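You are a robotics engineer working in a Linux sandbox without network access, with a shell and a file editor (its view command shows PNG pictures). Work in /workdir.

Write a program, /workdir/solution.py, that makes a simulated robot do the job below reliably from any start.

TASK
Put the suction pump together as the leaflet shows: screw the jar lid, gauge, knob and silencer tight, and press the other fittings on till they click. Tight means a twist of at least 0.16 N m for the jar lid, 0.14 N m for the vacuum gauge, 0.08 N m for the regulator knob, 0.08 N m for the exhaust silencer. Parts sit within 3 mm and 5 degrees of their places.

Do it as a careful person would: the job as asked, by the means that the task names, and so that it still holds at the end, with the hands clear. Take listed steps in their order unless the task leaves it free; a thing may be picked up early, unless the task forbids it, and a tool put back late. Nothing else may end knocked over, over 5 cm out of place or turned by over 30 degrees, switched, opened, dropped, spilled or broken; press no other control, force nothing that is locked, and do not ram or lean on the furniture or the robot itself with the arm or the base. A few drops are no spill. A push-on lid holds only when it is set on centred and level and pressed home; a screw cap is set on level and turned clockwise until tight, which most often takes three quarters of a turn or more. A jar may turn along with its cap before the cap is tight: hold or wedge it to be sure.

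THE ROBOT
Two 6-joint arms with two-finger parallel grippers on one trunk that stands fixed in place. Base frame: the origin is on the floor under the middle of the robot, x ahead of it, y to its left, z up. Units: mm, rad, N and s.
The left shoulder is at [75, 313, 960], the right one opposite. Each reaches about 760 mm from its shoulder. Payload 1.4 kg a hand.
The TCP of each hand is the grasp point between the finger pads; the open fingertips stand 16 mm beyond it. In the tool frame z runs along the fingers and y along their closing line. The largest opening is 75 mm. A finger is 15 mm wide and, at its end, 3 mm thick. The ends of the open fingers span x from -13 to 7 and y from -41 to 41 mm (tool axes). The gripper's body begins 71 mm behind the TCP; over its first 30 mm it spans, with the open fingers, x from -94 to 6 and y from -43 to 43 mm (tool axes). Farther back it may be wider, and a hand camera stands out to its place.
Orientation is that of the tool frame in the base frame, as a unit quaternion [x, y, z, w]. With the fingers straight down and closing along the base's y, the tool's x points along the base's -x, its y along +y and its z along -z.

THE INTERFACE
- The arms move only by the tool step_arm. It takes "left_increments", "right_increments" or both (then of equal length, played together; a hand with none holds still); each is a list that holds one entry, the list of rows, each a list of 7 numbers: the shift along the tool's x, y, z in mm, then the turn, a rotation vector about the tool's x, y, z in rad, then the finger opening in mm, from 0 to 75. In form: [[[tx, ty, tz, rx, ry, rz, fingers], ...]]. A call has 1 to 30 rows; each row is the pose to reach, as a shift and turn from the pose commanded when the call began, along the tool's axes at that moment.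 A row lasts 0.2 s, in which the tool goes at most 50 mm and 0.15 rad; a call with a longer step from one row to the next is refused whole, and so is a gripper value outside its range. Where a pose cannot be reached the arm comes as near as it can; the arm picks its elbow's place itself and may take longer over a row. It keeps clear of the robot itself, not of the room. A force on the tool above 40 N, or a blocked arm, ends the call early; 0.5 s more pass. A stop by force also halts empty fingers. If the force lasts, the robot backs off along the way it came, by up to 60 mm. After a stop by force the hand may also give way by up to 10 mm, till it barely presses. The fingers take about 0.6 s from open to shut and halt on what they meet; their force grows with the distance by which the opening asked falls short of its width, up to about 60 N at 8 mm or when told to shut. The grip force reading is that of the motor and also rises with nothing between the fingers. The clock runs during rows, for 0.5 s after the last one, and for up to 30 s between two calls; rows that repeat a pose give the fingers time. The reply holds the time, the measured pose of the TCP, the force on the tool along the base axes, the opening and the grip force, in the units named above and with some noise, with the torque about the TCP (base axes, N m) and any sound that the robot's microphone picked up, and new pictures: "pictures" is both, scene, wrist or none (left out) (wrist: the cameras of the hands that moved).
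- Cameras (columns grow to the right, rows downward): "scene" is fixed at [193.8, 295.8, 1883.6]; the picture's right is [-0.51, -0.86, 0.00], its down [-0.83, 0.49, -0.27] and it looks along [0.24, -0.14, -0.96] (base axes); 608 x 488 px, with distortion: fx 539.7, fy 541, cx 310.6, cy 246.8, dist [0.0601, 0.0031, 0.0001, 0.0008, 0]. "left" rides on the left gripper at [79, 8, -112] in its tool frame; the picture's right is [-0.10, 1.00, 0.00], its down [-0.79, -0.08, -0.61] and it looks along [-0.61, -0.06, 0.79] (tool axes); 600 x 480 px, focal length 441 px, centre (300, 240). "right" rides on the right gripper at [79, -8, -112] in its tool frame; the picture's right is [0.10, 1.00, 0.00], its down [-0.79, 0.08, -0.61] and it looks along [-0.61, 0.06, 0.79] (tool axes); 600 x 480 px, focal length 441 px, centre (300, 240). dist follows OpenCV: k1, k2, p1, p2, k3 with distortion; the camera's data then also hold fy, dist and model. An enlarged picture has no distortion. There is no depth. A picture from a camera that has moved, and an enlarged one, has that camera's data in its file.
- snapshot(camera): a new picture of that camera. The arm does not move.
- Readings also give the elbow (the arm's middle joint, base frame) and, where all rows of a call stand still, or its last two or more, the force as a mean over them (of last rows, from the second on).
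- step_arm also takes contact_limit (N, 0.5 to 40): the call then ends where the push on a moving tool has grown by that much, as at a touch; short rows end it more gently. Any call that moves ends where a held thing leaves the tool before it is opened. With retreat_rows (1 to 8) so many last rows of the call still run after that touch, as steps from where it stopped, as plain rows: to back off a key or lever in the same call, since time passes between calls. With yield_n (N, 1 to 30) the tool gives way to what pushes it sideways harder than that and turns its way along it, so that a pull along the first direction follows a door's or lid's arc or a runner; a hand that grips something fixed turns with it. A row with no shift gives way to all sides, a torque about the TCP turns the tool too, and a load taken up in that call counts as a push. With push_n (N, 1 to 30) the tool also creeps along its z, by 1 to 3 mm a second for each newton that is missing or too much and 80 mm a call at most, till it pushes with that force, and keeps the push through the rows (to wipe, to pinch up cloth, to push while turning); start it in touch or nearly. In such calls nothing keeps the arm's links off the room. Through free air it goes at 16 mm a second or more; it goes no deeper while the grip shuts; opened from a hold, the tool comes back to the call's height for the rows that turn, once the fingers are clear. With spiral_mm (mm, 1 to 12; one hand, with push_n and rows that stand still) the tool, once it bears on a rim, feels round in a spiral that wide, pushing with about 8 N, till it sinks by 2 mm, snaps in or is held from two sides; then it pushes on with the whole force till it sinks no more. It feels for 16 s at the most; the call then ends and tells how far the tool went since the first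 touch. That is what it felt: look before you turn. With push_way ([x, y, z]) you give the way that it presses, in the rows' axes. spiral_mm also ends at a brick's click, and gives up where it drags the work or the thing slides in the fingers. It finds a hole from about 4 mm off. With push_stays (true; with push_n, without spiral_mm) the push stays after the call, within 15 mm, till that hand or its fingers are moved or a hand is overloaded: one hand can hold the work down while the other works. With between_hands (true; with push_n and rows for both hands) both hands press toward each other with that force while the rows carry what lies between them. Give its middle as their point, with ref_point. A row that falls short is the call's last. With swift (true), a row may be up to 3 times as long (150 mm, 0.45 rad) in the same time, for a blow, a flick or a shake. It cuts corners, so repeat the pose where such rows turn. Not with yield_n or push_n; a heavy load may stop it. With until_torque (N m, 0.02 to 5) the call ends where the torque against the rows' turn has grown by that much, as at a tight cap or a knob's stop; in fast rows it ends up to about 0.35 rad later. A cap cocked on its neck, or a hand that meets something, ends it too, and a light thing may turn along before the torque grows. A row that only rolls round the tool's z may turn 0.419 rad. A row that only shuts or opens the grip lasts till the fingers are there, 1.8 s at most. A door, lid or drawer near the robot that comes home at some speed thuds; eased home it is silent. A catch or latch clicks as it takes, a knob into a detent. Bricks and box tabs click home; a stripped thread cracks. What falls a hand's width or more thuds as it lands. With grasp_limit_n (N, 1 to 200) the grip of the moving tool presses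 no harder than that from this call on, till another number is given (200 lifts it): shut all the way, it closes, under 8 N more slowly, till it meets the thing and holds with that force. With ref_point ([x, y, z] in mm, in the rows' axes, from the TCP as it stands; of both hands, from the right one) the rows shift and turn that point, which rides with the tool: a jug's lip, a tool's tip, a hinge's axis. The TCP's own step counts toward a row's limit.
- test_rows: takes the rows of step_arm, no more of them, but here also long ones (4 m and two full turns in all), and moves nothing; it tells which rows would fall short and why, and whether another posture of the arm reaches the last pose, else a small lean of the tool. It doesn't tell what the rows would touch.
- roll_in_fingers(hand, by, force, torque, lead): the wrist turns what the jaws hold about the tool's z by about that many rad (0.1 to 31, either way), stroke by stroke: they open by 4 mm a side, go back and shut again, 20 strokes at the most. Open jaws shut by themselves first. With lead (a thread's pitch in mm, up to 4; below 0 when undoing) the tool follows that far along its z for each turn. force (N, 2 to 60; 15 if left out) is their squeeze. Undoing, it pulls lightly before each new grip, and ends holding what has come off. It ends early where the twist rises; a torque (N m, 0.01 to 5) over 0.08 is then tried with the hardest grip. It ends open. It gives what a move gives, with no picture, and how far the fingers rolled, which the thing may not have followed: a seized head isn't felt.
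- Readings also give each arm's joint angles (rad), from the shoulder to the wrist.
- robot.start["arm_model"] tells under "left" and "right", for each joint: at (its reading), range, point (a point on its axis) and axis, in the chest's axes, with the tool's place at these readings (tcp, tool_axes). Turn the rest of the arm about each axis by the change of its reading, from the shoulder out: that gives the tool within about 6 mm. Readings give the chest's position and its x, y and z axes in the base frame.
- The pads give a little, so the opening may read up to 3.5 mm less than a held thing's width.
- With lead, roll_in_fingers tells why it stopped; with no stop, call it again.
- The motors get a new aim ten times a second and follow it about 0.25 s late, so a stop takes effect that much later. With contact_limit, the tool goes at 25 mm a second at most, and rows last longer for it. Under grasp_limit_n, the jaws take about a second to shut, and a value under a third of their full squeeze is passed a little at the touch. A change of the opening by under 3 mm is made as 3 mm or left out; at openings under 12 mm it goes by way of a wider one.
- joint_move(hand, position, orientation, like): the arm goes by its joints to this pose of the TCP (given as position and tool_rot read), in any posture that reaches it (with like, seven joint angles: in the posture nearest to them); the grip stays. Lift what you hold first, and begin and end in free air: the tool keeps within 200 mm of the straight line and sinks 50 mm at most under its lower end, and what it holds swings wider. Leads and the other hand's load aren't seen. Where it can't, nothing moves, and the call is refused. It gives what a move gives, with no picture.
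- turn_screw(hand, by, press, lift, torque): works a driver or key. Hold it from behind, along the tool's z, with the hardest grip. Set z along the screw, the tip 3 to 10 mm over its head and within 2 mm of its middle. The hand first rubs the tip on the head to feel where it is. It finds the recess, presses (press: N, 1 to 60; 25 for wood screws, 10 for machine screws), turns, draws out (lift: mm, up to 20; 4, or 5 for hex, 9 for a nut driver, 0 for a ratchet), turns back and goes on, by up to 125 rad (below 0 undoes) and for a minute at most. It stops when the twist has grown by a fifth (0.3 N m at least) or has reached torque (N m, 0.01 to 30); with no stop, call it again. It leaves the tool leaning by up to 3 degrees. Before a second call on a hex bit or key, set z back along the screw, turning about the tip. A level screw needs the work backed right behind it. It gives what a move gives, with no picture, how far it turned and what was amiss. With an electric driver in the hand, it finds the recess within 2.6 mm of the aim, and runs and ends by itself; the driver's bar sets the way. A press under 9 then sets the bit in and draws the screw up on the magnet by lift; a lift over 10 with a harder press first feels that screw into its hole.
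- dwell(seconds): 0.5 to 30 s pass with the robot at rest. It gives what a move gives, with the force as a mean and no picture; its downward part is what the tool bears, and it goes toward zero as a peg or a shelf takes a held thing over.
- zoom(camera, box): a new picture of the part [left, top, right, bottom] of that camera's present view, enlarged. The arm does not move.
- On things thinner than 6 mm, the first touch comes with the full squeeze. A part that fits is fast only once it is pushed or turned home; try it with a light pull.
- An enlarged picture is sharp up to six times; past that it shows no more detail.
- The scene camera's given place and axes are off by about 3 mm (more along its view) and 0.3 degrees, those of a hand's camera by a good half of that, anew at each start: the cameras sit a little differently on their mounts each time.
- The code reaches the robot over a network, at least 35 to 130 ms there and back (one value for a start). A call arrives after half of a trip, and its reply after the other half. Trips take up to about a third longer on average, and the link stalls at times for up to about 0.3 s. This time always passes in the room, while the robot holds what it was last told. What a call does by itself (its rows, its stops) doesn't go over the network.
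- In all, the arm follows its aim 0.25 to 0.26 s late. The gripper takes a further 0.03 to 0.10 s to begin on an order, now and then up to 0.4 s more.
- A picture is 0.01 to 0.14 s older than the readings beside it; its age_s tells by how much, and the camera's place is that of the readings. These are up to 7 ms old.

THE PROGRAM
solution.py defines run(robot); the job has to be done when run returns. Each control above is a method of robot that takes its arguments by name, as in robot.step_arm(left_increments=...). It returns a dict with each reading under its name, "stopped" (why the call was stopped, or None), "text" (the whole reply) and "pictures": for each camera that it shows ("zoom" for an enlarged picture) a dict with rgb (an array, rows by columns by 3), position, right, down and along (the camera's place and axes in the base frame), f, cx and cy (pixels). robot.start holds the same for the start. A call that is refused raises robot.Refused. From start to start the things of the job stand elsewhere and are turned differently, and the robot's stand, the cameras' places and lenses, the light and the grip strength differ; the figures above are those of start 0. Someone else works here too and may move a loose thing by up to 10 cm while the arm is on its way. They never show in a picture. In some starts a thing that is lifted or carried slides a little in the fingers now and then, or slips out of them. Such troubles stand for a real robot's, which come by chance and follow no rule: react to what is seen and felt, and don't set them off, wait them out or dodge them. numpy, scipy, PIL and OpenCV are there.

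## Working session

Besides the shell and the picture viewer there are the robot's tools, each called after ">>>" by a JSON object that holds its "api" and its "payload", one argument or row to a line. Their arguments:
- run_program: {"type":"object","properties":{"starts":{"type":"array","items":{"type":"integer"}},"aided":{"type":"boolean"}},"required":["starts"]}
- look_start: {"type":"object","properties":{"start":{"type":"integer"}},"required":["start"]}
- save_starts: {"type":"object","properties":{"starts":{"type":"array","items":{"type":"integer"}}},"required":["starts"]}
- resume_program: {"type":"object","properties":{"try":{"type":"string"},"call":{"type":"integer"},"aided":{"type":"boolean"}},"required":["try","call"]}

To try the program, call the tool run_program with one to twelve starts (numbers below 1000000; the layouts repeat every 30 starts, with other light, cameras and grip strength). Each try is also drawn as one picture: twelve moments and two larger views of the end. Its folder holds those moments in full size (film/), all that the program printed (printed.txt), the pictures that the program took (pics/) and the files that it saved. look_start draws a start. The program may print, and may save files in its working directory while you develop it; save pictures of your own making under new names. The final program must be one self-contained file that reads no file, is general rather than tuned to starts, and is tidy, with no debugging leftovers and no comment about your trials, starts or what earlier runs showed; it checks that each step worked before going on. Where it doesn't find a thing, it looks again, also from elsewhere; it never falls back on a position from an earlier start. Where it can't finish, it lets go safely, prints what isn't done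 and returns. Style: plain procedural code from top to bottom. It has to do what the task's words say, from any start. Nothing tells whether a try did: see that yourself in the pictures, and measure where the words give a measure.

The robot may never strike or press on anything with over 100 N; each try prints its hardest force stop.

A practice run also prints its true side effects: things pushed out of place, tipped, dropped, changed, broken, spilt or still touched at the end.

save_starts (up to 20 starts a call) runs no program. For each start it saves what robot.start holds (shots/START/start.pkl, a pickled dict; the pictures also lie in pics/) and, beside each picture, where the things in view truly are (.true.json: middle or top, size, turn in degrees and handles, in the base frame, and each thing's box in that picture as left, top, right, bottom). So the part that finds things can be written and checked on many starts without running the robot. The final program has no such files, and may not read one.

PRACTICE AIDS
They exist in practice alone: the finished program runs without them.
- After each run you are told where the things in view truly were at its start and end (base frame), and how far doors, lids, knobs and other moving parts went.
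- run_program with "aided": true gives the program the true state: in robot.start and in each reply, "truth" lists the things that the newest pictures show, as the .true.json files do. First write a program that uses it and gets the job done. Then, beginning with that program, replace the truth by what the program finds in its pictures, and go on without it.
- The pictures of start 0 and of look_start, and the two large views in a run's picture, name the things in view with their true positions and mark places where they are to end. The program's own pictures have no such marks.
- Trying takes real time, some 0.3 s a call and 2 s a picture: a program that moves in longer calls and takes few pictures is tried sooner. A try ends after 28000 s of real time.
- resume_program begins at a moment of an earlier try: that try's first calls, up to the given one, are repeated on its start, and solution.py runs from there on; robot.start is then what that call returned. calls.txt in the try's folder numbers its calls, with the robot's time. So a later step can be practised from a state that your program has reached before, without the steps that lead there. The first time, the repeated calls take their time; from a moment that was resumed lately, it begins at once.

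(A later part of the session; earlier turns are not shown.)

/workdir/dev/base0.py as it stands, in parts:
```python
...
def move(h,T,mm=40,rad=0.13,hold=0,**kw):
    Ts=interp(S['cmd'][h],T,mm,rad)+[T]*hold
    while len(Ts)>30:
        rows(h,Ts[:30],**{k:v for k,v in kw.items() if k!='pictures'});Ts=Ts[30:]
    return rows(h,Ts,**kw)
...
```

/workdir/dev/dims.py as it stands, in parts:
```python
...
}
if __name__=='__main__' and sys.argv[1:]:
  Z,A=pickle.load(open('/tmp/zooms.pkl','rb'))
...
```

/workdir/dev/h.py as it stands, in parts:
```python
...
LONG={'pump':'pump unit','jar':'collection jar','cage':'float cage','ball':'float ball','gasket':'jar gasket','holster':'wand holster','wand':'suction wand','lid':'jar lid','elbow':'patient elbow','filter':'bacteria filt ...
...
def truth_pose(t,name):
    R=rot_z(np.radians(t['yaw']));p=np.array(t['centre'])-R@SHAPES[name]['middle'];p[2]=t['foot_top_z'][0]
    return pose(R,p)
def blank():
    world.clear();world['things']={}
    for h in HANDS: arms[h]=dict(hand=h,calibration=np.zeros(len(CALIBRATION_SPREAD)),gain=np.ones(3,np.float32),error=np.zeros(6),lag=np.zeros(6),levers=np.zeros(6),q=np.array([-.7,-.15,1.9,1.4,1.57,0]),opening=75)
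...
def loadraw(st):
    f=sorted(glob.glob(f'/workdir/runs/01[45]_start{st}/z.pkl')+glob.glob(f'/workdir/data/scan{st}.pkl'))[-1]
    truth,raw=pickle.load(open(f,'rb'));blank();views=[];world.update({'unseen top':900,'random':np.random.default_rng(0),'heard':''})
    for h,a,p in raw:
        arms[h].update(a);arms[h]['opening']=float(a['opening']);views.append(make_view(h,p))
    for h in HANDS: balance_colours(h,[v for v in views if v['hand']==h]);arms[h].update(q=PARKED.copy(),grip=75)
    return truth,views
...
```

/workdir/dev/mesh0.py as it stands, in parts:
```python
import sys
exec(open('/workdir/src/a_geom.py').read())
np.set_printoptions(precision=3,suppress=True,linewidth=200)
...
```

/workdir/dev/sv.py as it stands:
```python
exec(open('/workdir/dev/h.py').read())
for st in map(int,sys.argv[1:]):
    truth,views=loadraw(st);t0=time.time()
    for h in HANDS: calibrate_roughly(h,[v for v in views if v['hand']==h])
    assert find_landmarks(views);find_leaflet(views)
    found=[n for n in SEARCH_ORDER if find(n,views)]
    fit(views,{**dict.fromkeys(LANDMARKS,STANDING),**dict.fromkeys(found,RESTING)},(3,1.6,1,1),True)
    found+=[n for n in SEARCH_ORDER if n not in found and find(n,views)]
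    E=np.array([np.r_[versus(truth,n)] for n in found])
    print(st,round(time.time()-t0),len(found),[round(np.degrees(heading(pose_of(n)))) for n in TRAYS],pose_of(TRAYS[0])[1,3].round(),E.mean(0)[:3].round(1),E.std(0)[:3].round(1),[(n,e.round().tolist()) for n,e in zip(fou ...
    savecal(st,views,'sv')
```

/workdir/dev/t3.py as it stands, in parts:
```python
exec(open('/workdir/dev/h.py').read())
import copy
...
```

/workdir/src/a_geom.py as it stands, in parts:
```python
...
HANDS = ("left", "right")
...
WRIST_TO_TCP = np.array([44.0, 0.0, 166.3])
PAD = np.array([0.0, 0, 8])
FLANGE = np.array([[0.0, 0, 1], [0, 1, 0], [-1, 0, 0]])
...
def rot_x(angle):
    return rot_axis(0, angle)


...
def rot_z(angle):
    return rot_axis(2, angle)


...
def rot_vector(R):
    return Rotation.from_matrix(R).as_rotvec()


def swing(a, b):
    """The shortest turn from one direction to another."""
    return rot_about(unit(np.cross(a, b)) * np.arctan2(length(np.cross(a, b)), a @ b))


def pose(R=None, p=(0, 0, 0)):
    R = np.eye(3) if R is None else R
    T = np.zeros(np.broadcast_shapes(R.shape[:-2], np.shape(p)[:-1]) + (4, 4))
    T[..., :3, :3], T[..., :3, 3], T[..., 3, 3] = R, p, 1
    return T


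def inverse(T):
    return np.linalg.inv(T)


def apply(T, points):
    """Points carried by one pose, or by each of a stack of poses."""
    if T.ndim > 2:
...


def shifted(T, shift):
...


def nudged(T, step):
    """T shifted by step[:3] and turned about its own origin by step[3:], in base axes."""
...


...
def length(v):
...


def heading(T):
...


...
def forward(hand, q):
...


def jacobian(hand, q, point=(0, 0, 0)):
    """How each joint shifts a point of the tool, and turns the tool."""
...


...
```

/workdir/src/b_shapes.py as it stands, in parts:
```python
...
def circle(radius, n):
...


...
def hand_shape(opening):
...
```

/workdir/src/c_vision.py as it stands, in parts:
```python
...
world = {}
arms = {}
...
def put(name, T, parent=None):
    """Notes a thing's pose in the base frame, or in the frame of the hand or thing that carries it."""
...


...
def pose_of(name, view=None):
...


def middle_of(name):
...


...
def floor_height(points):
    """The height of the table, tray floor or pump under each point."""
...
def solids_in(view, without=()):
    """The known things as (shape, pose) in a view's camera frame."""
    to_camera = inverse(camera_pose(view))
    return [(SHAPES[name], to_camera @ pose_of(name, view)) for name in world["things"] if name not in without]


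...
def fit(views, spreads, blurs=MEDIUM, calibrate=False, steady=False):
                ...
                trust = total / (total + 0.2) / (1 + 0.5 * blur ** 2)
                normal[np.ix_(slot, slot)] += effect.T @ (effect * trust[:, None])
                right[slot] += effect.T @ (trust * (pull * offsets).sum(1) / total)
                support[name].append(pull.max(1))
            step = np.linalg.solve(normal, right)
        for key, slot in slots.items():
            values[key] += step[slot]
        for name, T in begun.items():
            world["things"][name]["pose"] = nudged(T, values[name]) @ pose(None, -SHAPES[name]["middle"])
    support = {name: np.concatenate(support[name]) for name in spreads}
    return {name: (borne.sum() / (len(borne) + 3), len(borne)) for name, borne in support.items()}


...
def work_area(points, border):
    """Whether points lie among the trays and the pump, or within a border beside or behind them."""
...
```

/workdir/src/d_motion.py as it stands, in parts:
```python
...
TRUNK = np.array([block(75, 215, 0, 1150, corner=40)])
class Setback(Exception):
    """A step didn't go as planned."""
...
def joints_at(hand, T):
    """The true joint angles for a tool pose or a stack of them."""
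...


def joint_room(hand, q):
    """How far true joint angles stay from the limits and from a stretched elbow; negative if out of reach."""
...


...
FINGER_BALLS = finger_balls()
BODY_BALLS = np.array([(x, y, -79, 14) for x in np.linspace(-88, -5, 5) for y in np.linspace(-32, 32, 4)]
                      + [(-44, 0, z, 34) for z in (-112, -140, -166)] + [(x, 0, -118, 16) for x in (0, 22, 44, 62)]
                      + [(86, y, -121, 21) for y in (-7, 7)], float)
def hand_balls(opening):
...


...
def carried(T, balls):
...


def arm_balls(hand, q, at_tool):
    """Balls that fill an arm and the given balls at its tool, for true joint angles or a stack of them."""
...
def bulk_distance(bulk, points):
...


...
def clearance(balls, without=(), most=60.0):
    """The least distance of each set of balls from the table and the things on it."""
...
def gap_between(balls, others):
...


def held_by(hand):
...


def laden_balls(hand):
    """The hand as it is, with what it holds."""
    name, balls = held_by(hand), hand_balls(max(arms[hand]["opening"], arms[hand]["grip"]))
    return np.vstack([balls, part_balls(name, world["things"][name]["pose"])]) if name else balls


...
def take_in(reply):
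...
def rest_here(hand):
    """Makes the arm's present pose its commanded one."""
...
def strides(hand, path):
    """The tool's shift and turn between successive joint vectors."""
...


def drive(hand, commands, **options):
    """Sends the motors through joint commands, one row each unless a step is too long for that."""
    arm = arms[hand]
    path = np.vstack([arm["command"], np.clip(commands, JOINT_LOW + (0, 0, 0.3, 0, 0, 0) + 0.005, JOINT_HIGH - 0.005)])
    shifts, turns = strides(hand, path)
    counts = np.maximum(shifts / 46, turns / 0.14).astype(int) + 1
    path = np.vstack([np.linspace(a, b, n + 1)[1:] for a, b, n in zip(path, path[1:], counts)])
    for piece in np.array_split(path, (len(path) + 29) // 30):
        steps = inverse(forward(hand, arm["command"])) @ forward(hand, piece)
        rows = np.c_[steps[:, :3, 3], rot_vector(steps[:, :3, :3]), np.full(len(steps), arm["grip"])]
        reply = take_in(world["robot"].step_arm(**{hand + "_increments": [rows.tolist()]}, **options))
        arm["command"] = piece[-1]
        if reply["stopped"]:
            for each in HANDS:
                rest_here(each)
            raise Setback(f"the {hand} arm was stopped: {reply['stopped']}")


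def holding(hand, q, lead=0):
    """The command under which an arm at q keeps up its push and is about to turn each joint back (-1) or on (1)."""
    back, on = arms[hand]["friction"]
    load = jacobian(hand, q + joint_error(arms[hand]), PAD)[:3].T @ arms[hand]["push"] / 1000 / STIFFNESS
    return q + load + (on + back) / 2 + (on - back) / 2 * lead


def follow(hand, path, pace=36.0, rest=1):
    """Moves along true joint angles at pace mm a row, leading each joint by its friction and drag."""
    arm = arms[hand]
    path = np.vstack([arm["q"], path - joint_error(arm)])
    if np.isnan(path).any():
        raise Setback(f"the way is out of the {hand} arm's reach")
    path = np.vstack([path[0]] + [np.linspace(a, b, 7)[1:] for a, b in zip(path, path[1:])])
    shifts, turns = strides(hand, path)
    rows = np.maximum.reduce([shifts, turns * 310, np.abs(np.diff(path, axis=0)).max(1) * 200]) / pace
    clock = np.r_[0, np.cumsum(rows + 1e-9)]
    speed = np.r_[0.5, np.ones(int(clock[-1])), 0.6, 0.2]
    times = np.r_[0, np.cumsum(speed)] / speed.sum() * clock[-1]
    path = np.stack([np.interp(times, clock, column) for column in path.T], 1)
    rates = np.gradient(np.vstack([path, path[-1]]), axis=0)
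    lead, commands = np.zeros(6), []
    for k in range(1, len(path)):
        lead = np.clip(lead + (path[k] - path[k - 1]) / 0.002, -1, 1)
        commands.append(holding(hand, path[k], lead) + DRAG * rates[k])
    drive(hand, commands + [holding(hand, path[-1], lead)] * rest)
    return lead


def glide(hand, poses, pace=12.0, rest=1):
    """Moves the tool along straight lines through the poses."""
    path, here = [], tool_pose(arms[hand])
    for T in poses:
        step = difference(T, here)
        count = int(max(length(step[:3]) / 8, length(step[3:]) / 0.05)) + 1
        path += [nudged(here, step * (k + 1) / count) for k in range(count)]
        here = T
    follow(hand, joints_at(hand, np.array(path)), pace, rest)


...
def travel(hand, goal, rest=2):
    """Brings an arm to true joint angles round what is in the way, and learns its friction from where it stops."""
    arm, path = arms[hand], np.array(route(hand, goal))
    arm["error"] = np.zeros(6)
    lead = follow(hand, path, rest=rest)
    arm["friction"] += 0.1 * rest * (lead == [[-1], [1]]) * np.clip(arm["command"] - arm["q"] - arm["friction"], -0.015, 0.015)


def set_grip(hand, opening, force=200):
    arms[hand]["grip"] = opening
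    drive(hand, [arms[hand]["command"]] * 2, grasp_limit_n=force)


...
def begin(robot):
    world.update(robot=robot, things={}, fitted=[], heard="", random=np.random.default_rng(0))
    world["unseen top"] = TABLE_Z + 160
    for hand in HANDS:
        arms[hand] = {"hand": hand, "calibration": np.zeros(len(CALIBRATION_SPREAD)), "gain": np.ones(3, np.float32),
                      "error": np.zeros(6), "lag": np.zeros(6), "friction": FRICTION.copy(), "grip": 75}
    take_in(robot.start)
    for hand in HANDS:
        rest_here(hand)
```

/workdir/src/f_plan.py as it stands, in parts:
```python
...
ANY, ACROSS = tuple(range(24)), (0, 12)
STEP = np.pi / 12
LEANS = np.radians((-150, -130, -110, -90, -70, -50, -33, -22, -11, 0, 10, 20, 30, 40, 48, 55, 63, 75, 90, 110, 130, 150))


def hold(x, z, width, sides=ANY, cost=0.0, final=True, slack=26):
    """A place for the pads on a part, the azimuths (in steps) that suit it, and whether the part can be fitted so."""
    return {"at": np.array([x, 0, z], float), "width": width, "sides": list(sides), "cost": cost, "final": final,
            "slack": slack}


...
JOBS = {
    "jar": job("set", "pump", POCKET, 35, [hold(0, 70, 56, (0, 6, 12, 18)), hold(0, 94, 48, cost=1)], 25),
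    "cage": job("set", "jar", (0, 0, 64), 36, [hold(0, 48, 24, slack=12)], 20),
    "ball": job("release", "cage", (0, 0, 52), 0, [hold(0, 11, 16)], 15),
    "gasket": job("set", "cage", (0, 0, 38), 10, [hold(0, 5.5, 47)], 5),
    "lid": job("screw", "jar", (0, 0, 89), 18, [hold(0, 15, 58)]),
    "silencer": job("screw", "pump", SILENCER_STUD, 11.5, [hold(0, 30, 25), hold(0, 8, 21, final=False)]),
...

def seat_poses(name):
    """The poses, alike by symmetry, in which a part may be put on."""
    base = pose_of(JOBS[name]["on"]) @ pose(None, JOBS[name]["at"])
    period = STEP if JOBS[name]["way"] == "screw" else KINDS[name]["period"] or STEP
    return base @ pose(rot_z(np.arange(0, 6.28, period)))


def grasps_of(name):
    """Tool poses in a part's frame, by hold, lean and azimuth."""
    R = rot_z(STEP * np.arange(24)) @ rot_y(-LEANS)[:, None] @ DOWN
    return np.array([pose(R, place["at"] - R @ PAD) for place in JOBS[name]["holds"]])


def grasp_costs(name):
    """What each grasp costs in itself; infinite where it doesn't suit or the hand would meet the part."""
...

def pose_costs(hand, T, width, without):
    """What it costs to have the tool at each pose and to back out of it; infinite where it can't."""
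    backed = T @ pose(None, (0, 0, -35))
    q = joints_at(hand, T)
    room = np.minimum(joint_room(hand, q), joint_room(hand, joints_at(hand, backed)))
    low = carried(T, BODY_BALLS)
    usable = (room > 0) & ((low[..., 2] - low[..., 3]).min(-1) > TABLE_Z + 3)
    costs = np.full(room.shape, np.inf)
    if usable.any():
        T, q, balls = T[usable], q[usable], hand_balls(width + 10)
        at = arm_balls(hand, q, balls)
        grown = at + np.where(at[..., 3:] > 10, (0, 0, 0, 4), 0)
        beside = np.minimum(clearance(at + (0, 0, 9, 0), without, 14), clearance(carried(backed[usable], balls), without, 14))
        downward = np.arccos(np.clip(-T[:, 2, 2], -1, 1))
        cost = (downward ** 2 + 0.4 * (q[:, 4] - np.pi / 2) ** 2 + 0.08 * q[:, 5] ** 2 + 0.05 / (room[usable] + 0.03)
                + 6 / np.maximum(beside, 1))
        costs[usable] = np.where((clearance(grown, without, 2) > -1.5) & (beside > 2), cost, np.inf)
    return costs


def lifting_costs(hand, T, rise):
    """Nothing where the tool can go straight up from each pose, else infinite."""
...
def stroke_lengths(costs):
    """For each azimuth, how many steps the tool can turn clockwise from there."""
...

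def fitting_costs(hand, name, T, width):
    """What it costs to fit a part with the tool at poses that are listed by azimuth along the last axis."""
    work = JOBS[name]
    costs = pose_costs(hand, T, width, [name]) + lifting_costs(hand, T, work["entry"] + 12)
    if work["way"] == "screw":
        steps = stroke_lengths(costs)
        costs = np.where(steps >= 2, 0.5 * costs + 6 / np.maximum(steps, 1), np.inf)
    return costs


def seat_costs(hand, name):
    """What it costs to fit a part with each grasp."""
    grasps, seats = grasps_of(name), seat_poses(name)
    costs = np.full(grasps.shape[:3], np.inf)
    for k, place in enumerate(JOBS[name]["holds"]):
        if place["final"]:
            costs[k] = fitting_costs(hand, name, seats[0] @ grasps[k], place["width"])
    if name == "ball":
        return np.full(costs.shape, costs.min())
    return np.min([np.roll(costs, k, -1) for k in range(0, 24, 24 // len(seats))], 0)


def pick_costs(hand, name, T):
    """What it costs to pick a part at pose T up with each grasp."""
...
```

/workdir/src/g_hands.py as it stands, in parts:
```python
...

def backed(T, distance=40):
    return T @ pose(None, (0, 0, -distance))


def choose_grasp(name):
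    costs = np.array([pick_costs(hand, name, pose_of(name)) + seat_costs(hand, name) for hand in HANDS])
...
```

```bash
cd /workdir && cat runs/025_start2/o.txt | cut -c1-210
```

```text
 416 #233 push 8 tool -178 part -156.0 852.0 0 [ 0.1 -1.2  8.6] F [ 1. -0.  9.] M [0.01, 0.09, 0.0]
 418 #235 push 14 tool -178 part -156.0 852.0 0 [-0.3 -2.1  7.7] F [ 1. -0. 12.] M [0.09, 0.09, 0.03]
 419 #237 push 20 tool -178 part -156.0 852.0 0 [-1.3 -3.4  6.3] F [-1. -1. 17.] M [0.13, -0.01, -0.03]
 422 #240 up tool -178 part -156.0 859.0 0 [ 0.8 -0.5 16.5] F [ 0. -0. -2.] M [-0.03, -0.04, 0.0]
 424 #241 trim [-0.8  0.5  0.5] -> [-0.   0.7  1. ] 1
 426 #243 down tool -178 part -159.0 852.0 0 [ 0.2 -0.2  9. ] F [ 3. -1. 10.] M [-0.21, 0.28, 0.0]
 428 #245 up tool -178 part -159.0 852.0 0 [ 0.2 -0.5 10.4] F [-1.  1. -8.] M [0.02, 0.14, -0.04]
 432 #249 trim [-0.2  0.5  6.6] -> [-0.5  0.2  5.9] 4
 433 #251 down tool -179 part -160.0 852.0 0 [ 0.1 -0.   9.3] F [ 0. -2.  9.] M [-0.07, 0.15, -0.04]
 435 #253 up tool -178 part -159.0 852.0 0 [ 0.2 -0.3 10.5] F [ -2.   2. -12.] M [0.07, 0.35, -0.07]
 439 #257 trim [-0.2  0.3  6.5] -> [-0.2  0.5  6. ] 4
 441 #259 down tool -179 part -160.0 852.0 0 [-0.1 -0.1  9.2] F [-1. -3.  9.] M [-0.1, 0.14, -0.06]
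 444 #261 ccw tool -158 part -154.0 852.0 0 [-1.6  0.8  8.7] F [-3. -0.  3.] M [-0.22, -0.17, -0.69]
```

```bash
cd /workdir && python - <<'EOF'
s=open('/workdir/src/a_geom.py').read()
s=s.replace("PAD = np.array([0.0, 0, 8])","PAD = np.array([-1.5, 0, 8])")
open('/workdir/src/a_geom.py','w').write(s)
s=open('/workdir/src/f_plan.py').read()
s=s.replace('"jar", (0, 0, 89), 18,','"jar", (0, 0, 89.6), 17.5,')
open('/workdir/src/f_plan.py','w').write(s)
EOF
ls shots/0 shots/0/pics; cat > dev/pl2.py <<'EOF'
exec(open('/workdir/dev/h.py').read())
import json
def truthworld(st):
    tr={}
    for f in glob.glob(f'/workdir/shots/{st}/pics/*.true.json'):
        d=json.load(open(f));d=d if isinstance(d,list) else d.get('things',d)
        tr.update({t['name']:t for t in d})
    blank();world.update({'unseen top':680,'random':np.random.default_rng(0),'fitted':[]})
    for h in HANDS: arms[h].update(q=PARKED.copy(),grip=75)
    for n in LANDMARKS+('leaflet',):
        if LONG[n] in tr: T=truth_pose(tr[LONG[n]],n);T[2,3]=740;put(n,T)
    return tr
if __name__=='__main__':
  for st in range(20):
    truthworld(st);o=[]
    for n in PARTS:
        S={h:seat_costs(h,n)+grasp_costs(n) for h in HANDS}
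        def f(h):
            ok=LEANS[(S[h]<np.inf).any((0,2))]
            return '' if not len(ok) else h[0].upper()+('' if np.abs(ok).min()<.75 else '%d'%np.degrees(np.abs(ok).min()))
        t=f('left')+f('right')
        if t!='LR': o.append(n[:4]+':'+(t or '---'))
        put(n,pose(None,JOBS[n]['at'] if n!='ball' else (0,0,3)),JOBS[n]['on'])
    print(st,pose_of('pump')[:2,3].round(),round(np.degrees(heading(pose_of('pump')))),'' if 'leaflet' in world['things'] else 'noleaf',*o)
EOF
python dev/pl2.py
```

```text
shots/0:
pics
start.pkl

shots/0/pics:
000_left.json
000_left.png
000_left.true.json
000_right.json
000_right.png
000_right.true.json
000_scene.json
000_scene.png
000_scene.true.json
0 [487. 197.] 84 noleaf sile:L knob:L gaug:L filt:LR48 pipe:LR48 hand:L
1 [488.  46.] 144 noleaf elbo:R pipe:L
2 [493.  -3.] -87 noleaf hols:L wand:L hand:R55
3 [513. 153.] -150 noleaf jar:LR75 cage:LR75 gask:LR75 lid:L elbo:L filt:LR48 hols:--- pipe:L wand:LR90
4 [524.  -1.] -12 noleaf sile:L48R48 gaug:R hand:L
5 [518.  47.] 18 noleaf sile:L gaug:LR48 hand:L
6 [484.  79.] 173 noleaf cage:LR48 elbo:LR55 hols:L48R pipe:LR48 wand:L48R48
7 [382.  15.] 172 noleaf
8 [404. 151.] 36 noleaf sile:L gaug:LR48 hand:L
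9 [585.  19.] 161 noleaf jar:L63R55 cage:L55R55 gask:L55R48 lid:R55 elbo:R63 hols:R48 pipe:L48 wand:L90R55
10 [507.  21.] -164 noleaf cage:LR48 lid:LR48 elbo:LR75 hols:R48 wand:R48
11 [346. 140.] -90 noleaf elbo:LR48 hols:L wand:LR90
12 [529. 104.] 84 noleaf sile:LR55 knob:L gaug:L pipe:LR48 hand:L
13 [415.  39.] 152 noleaf
14 [443. 102.] -101 noleaf cage:LR48 elbo:LR55 hols:L wand:L
15 [427. 141.] 159 noleaf pipe:L
16 [435.  71.] 18 noleaf sile:LR48
17 [437.  19.] 171 noleaf hols:L48R
18 [431.  28.] 21 noleaf
19 [445. 160.] -83 noleaf jar:LR48 cage:LR48 gask:LR48 lid:LR48 elbo:LR55 hols:L pipe:L wand:L hand:LR63
```

```bash
cd /workdir
python - <<'EOF'
s=open('/workdir/src/d_motion.py').read()
a=s.index('def drive(');b=s.index('def holding(')
s=s[:a]+'''def drive(hand, commands, last_grip=None, **options):
    """Sends the motors through joint commands, one row each unless a step is too long for that.

    Returns whether a torque limit among the options ended the move.
    """
    arm = arms[hand]
    path = np.vstack([arm["command"], np.clip(commands, JOINT_LOW + (0, 0, 0.3, 0, 0, 0) + 0.005, JOINT_HIGH - 0.005)])
    shifts, turns = strides(hand, path)
    counts = (np.maximum(shifts / 46, turns / 0.14) / (2.5 if options.get("swift") else 1)).astype(int) + 1
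    path = np.vstack([np.linspace(a, b, n + 1)[1:] for a, b, n in zip(path, path[1:], counts)])
    grips = np.full(len(path), float(arm["grip"]))
    if last_grip is not None:
        arm["grip"] = grips[-1] = last_grip
    for piece in np.array_split(np.arange(len(path)), (len(path) + 29) // 30):
        steps = inverse(forward(hand, arm["command"])) @ forward(hand, path[piece])
        rows = np.c_[steps[:, :3, 3], rot_vector(steps[:, :3, :3]), grips[piece]]
        stopped = take_in(world["robot"].step_arm(**{hand + "_increments": [rows.tolist()]}, **options))["stopped"]
        arm["command"] = path[piece[-1]]
        if stopped:
            for each in HANDS:
                rest_here(each)
            if "left the tool" in stopped and held_by(hand):
                lose(held_by(hand))
            if "torque" not in stopped:
                raise Setback(f"the {hand} arm was {stopped}")
            return True
    return False


'''+s[b:]
s=s.replace('''def follow(hand, path, pace=36.0, rest=1):
    """Moves along true joint angles at pace mm a row, leading each joint by its friction and drag."""''','''def commands_along(hand, path, pace, rest):
    """Commands that follow true joint angles at pace mm a row, leading each joint by its friction and drag."""''')
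s=s.replace('''    drive(hand, commands + [holding(hand, path[-1], lead)] * rest)
    return lead
''','''    arm["lead"] = lead
    return commands + [holding(hand, path[-1], lead)] * rest
''')
s=s.replace("    follow(hand, joints_at(hand, np.array(path)), pace, rest)","    drive(hand, commands_along(hand, joints_at(hand, np.array(path)), pace, rest))")
s=s.replace('''    lead = follow(hand, path, rest=rest)
    arm["friction"] += 0.1 * rest * (lead == [[-1], [1]]) * np.clip(arm["command"] - arm["q"] - arm["friction"], -0.015, 0.015)''','''    drive(hand, commands_along(hand, path, 38, rest))
    surprise = np.clip(arm["command"] - arm["q"] - arm["friction"], -0.015, 0.015)
    arm["friction"] += 0.1 * rest * (arm["lead"] == [[-1], [1]]) * surprise''')
s=s.replace("drive(hand, [arms[hand][\"command\"]] * 2, grasp_limit_n=force)","drive(hand, [arms[hand][\"command\"]], grasp_limit_n=force)")
s=s.replace('things={}, fitted=[],','things={}, fitted=[], lost={},')
s=s.replace('''def laden_balls(hand):''','''def lose(name):
    """Forgets a part that is no longer where it was, but for the place to look first."""
    world["lost"][name] = middle_of(name)
    del world["things"][name]


def laden_balls(hand):''')
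open('/workdir/src/d_motion.py','w').write(s)

s=open('/workdir/src/c_vision.py').read()
s=s.replace('''    return [(SHAPES[name], to_camera @ pose_of(name, view)) for name in world["things"] if name not in without]
''','''    solids = [(SHAPES[name], to_camera @ pose_of(name, view)) for name in world["things"] if name not in without]
    other = OTHER[view["hand"]]
    return solids + ([(hand_shape(arms[other]["opening"]), to_camera @ pose_of(other))] if held_by(other) else [])
''')
s=s.replace('''            world["things"][name]["pose"] = nudged(T, values[name]) @ pose(None, -SHAPES[name]["middle"])
''','''            moved = nudged(T, values[name])
            if name in PARTS and not KINDS[name]["period"]:
                moved[:3, :3] = T[:3, :3] if name == "ball" else swing(T[:3, 2], moved[:3, 2]) @ T[:3, :3]
            world["things"][name]["pose"] = moved @ pose(None, -SHAPES[name]["middle"])
''')
open('/workdir/src/c_vision.py','w').write(s)

s=open('/workdir/src/f_plan.py').read()
a=s.index('def hold(');b=s.index('def seat_poses')
s=s[:a]+'''def hold(at, width, sides=ANY, cost=0.0, final=True, slack=26, roll=0.0):
    """A place for the pads on a part, the azimuths (in steps) that suit it, and whether the part can be fitted so."""
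    return {"frame": pose(rot_x(roll), at), "width": width, "sides": list(sides), "cost": cost, "final": final, "slack": slack}


def job(way, on, at, entry, engaged, holds, squeeze=30, stands=True):
    """How a part is fitted, on what and where, how far above that it first touches, and under which height it is in."""
    return {"way": way, "on": on, "at": np.array(at, float), "entry": entry, "engaged": engaged, "holds": holds,
            "squeeze": squeeze, "stands": stands}


JOBS = {
    "jar": job("set", "pump", POCKET, 35, 4, [hold((0, 0, 70), 56, (0, 6, 12, 18)), hold((0, 0, 95), 48, cost=1)], 25),
    "cage": job("set", "jar", (0, 0, 64), 36, 2.5, [hold((0, 0, 48), 24, slack=12), hold((0, 0, 12), 24, final=False)], 20),
    "ball": job("release", "cage", (0, 0, 49), 1, 4, [hold((0, 0, 11), 16)], 15, stands=False),
    "gasket": job("release", "cage", (0, 0, 38), 10, 7, [hold((0, 0, 5.5), 47), hold((0, 0, 8.5), 47, cost=0.7)], 5),
    "lid": job("screw", "jar", (0, 0, 89.6), 17.5, 8, [hold((0, 0, 15), 58)]),
    "silencer": job("screw", "pump", SILENCER_STUD, 11.5, 10.7, [hold((0, 0, 30), 25), hold((0, 0, 6), 21, final=False)]),
    "knob": job("screw", "pump", KNOB_STUD, 11.5, 10.7, [hold((0, 0, 21), 28), hold((0, 0, 3), 19.4, final=False)]),
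    "gauge": job("screw", "pump", GAUGE_STUD, 11.5, 10.7, [hold((0, 0, 22), 43.6), hold((0, 0, 2), 22.8, final=False)]),
    "elbow": job("press", "lid", (0, -20.3, 26.3), 13.5, 10,
                 [hold((0, 0, 17), 14, (5, 6, 7, 17, 18, 19)), hold((0, -6.5, 19), 27, ACROSS, cost=1)]),
    "filter": job("press", "pump", FILTER_PORT, 12.2, 9.5, [hold((0, 0, 42.5), 10.8), hold((0, 0, 22), 44, cost=0.3)], stands=False),
    "holster": job("press", "pump", HOLSTER_SOCKET, 24.7, 18,
                   [hold((0, 0, 72), 23.6), hold((0, 0, 82), 23.6, cost=0.5), hold((0, 0, 30), 23.6, final=False)]),
    "pipe": job("press", "pump", (-46.3, 0, DECK + 32), 14, 10.5,
                [hold((0, 0, 41.3), 11.8, ACROSS), hold((-41.5, 0, 10), 15.4, final=False), hold((41.5, 0, 10), 18, final=False)]
                + [hold((x, 0, 41.3), 11.8, ACROSS, 0.5, False, roll=np.pi / 2) for x in (-24, 24)], stands=False),
    "wand": job("press", "holster", (0, 0, 4), 81, 12, [hold((0, 0, 109), 14.8), hold((0, 0, 80), 14.8, final=False)], stands=False),
    "handle": job("press", "pump", (45.15, 59.9, DECK), 15.1, 11.5,
                  [hold((0, 0, 57), 17.4, ACROSS)] + [hold((x, 0, z), 15.8, final=False) for x in (-42, 42) for z in (23, 38)]
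                  + [hold((x, 0, 58), 14, ACROSS, 0.5, False, roll=np.pi / 2) for x in (-23, 23)], stands=False),
}


'''+s[b:]
s=s.replace("130, 150))","130, 150, 180))")
s=s.replace('''np.array([pose(R, place["at"] - R @ PAD) for place in JOBS[name]["holds"]])''','''np.array([place["frame"] @ pose(R, -R @ PAD) for place in JOBS[name]["holds"]])''')
s=s.replace('''def pose_costs(hand, T, width, without):''','''def backed(T, distance=40):
    return T @ pose(None, (0, 0, -distance))


def pose_costs(hand, T, width, without):''')
s=s.replace("    backed = T @ pose(None, (0, 0, -35))\n","").replace("joints_at(hand, backed)))","joints_at(hand, backed(T))))").replace("carried(backed[usable], balls)","carried(backed(T), balls)")
a=s.index('def fitting_costs');b=s.index('def seat_costs')
s=s[:a]+'''def fitting_costs(hand, name, T, width):
    """What it costs to fit a part with the tool at poses that are listed by azimuth along the last axis."""
    work = JOBS[name]
    costs = pose_costs(hand, T, width, [name]) + lifting_costs(hand, T, work["entry"] + 24)
    if work["way"] == "screw":
        costs[stroke_lengths(costs) < 1] = np.inf
    if work["way"] == "press":
        levers = np.nan_to_num(np.linalg.norm(jacobian(hand, joints_at(hand, T), PAD)[..., 2, 3:], axis=-1))
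        costs += (levers / 170) ** 8
    return costs


'''+s[b:]
s=s.replace('''    return np.min([np.roll(costs, k, -1) for k in range(0, 24, 24 // len(seats))], 0)''','''    return np.min([np.roll(costs, k, -1) for k in range(0, 24, 24 // len(seats))], 0) + grasp_costs(name)''')
s+='''

def cheapest(costs, count):
    """The indices of the least finite costs, best first."""
    order = np.argsort(costs, axis=None)[:count]
    return [np.unravel_index(k, costs.shape) for k in order if costs.flat[k] < np.inf]


def best_seat(hand, name):
    """Which of a held part's seat poses suits the arm best, or None."""
    held, width = world["things"][name]["pose"], arms[hand]["opening"]
    if name == "ball":
        grasps = grasps_of(name)[0]
        for index in cheapest(fitting_costs(hand, name, seat_poses(name)[0] @ grasps, width), 1):
            R = grasps[index][:3, :3].T
            put(name, pose(R, apply(held, SHAPES[name]["middle"]) - R @ SHAPES[name]["middle"]), hand)
            return 0
    costs = fitting_costs(hand, name, shifted(seat_poses(name), UP) @ inverse(held), width - 2)
    return costs.argmin() if arms[hand]["hold"]["final"] and costs.min() < np.inf else None


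# ---------------------------------------------------------------- changing the grasp


def plan_setting_down(hand, name, grasp, width, seats=None):
    """A pose in which a hand can stand a part on a free place, from where it can be taken to its seat, or None."""
    places = world["random"].uniform((180, -450, 0), (680, 600, 0), (2500, 3))
    places = places[work_area(places, -30)]
    places[:, 2] = floor_height(places)
    reach = np.linalg.norm(SHAPES[name]["corners"][:, :2], axis=1).max()
    around = places[:, None] + np.vstack([circle(reach + 14, 16), circle(reach / 2, 6)])
    free = ((floor_height(around) == places[:, 2:]).all(1)
            & (clearance(np.concatenate([around + 7 * UP, 0 * around[..., :1]], -1), [name], 7) > 6))
    T = pose(rot_z(world["random"].uniform(0, 2 * np.pi, free.sum())), places[free])
    costs = pose_costs(hand, T @ grasp, width, [name]) + lifting_costs(hand, T @ grasp, 40) + np.abs(T[:, 1, 3]) / 150
    options = []
    for index in cheapest(costs, 30):
        onward = min((pick_costs(each, name, T[index]) + seats[each]).min() for each in HANDS) if seats else 0
        if onward < np.inf:
            options.append((costs[index] + onward, T[index]))
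        if len(options) == 4:
            break
    return min(options, key=lambda option: option[0], default=(0, None))[1]


def room_beside(name, grasp, width, costs):
    """Adds to the costs of a second hand's grasps what the nearness of the first hand costs."""
    first = carried(grasp, np.vstack([hand_balls(width), hand_balls(width + 10)[:2 * len(FINGER_BALLS)]]))
    grasps, costs = grasps_of(name), costs.copy()
    for k, place in enumerate(JOBS[name]["holds"]):
        apart = length(place["frame"][:3, 3] - apply(grasp, PAD)) > 14
        costs[k][(grasps[k][..., :3, 2] @ grasp[:3, 2] > 0.3) | (not apart)] = np.inf
        usable = costs[k] < np.inf
        if usable.any():
            balls = hand_balls(place["width"] + 14)
            balls[:, 3] *= 1.4
            gaps = gap_between(carried(grasps[k][usable], balls), first)
            costs[k][usable] += np.where(gaps > 2.5, 15 / np.maximum(gaps, 1), np.inf)
    return costs


def plan_meeting(hand, grasp, second):
    """A pose in the air at which both hands reach a part with their grasps, or None."""
    random = world["random"]
    T = pose(Rotation.from_quat(random.normal(size=(6000, 4))).as_matrix(), random.uniform((250, -120, 920), (480, 120, 1150), (6000, 3)))
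    tools = {hand: T @ grasp, OTHER[hand]: T @ second}
    q = {each: joints_at(each, tools[each]) for each in HANDS}
    room = np.min([joint_room(each, joints_at(each, backed(tools[each], distance))) for each in HANDS for distance in (0, 45)], 0)
    for index in cheapest(np.where(room > 0.04, -room, np.inf), 40):
        balls = [arm_balls(each, q[each][index], BODY_BALLS) for each in HANDS]
        both = np.vstack([each[4:] for each in balls])
        gaps = clearance(both), gap_between(balls[0][:10], balls[1]), gap_between(balls[1][:10], balls[0])
        if min(*gaps, (bulk_distance(TRUNK, both[:, :3]) - both[:, 3]).min()) > 35 and clearance(np.c_[T[index][None, :3, 3], 50]) > 40:
            return T[index]
    return None


def plan_handing_over(hand, name, grasp, width, seats, and_back):
    """The other hand's grasp and the part's pose for handing it over to be fitted, or to be handed back; or None."""
    costs = grasp_costs(name) + world["random"].uniform(0, 1, seats[hand].shape) if and_back else seats[OTHER[hand]]
    for index in cheapest(room_beside(name, grasp, width, costs), 8):
        second, place = grasps_of(name)[index], JOBS[name]["holds"][index[0]]
        T = plan_meeting(hand, grasp, second)
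        if T is not None and (not and_back or plan_handing_over(OTHER[hand], name, second, place["width"], seats, False)):
            return index, T
    return None


def plan_change(way, hand, name, grasp, width, seats):
    """The other hand's grasp (None to set the part down) and the part's pose for one way of changing grasps, or None."""
    if way != "set down":
        return plan_handing_over(hand, name, grasp, width, seats, way == "hand over and back")
    T = plan_setting_down(hand, name, grasp, width, seats) if JOBS[name]["stands"] else None
    return None if T is None else (None, T)


def choose_grasp(name):
    """The hand and grasp with which to pick a part up: one that also fits it, or else one that can be changed."""
    seats = {hand: seat_costs(hand, name) for hand in HANDS}
    picks = np.array([pick_costs(hand, name, pose_of(name)) for hand in HANDS])
    direct = picks + [seats[hand] for hand in HANDS]
    if direct.min() > picks.min() + min(seats[hand].min() for hand in HANDS) + 4:
        for way in CHANGES:
            for k, *index in cheapest(picks + world["random"].uniform(0, 1, picks.shape), 60)[::4]:
                index = tuple(index)
                if plan_change(way, HANDS[k], name, grasps_of(name)[index], JOBS[name]["holds"][index[0]]["width"], seats):
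                    return HANDS[k], index, way
    for k, *index in cheapest(direct, 1):
        return HANDS[k], tuple(index), None
    raise Setback("no grasp suits it")
'''
s=s.replace("STEP = np.pi / 12\n",'STEP = np.pi / 12\nCHANGES = ("hand over", "set down", "hand over and back")\n')
open('/workdir/src/f_plan.py','w').write(s)
EOF
cat > dev/pl.py <<'EOF'
exec(open('/workdir/dev/h.py').read())
for st in map(int,sys.argv[1:]):
    blank();w,a,_=pickle.load(open(f'dev/sv{st}.pkl','rb'));world.update(w);arms.update(a);t0=time.time();o=[];world['unseen top']=680
    for n in PARTS:
        t1=time.time()
        try: h,k,way=choose_grasp(n);o.append('%s:%s%d/%d%s'%(n[:4],h[0].upper(),k[0],round(np.degrees(LEANS[k[1]])),'[%s %.0fs]'%(way,time.time()-t1) if way else ''))
        except Setback: o.append(n+':NONE')
        put(n,pose(None,JOBS[n]['at'] if n!='ball' else (0,0,3)),JOBS[n]['on'])
    print(st,round(time.time()-t0),*o)
EOF
python dev/sv.py 7 & python dev/pl.py 0 1 2 3 4; wait;  python dev/pl.py 7 8 9 11 13
```

```text
7 81 14 [-87, -92] 343.0 [ 0.4 -0.6 -0.7] [1.1 0.8 1. ] [('cage', [3.0, -2.0, 0.0, 1.0, 0.0])]Traceback (most recent call last):
  File "/workdir/dev/pl.py", line 6, in <module>
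    try: h,k,way=choose_grasp(n);o.append('%s:%s%d/%d%s'%(n[:4],h[0].upper(),k[0],round(np.degrees(LEANS[k[1]])),'[%s %.0fs]'%(way,time.time()-t1) if way else ''))
         ^^^^^^^
ValueError: not enough values to unpack (expected 3, got 2)
Traceback (most recent call last):
  File "/workdir/dev/pl.py", line 6, in <module>
    try: h,k,way=choose_grasp(n);o.append('%s:%s%d/%d%s'%(n[:4],h[0].upper(),k[0],round(np.degrees(LEANS[k[1]])),'[%s %.0fs]'%(way,time.time()-t1) if way else ''))
         ^^^^^^^
ValueError: not enough values to unpack (expected 3, got 2)
```

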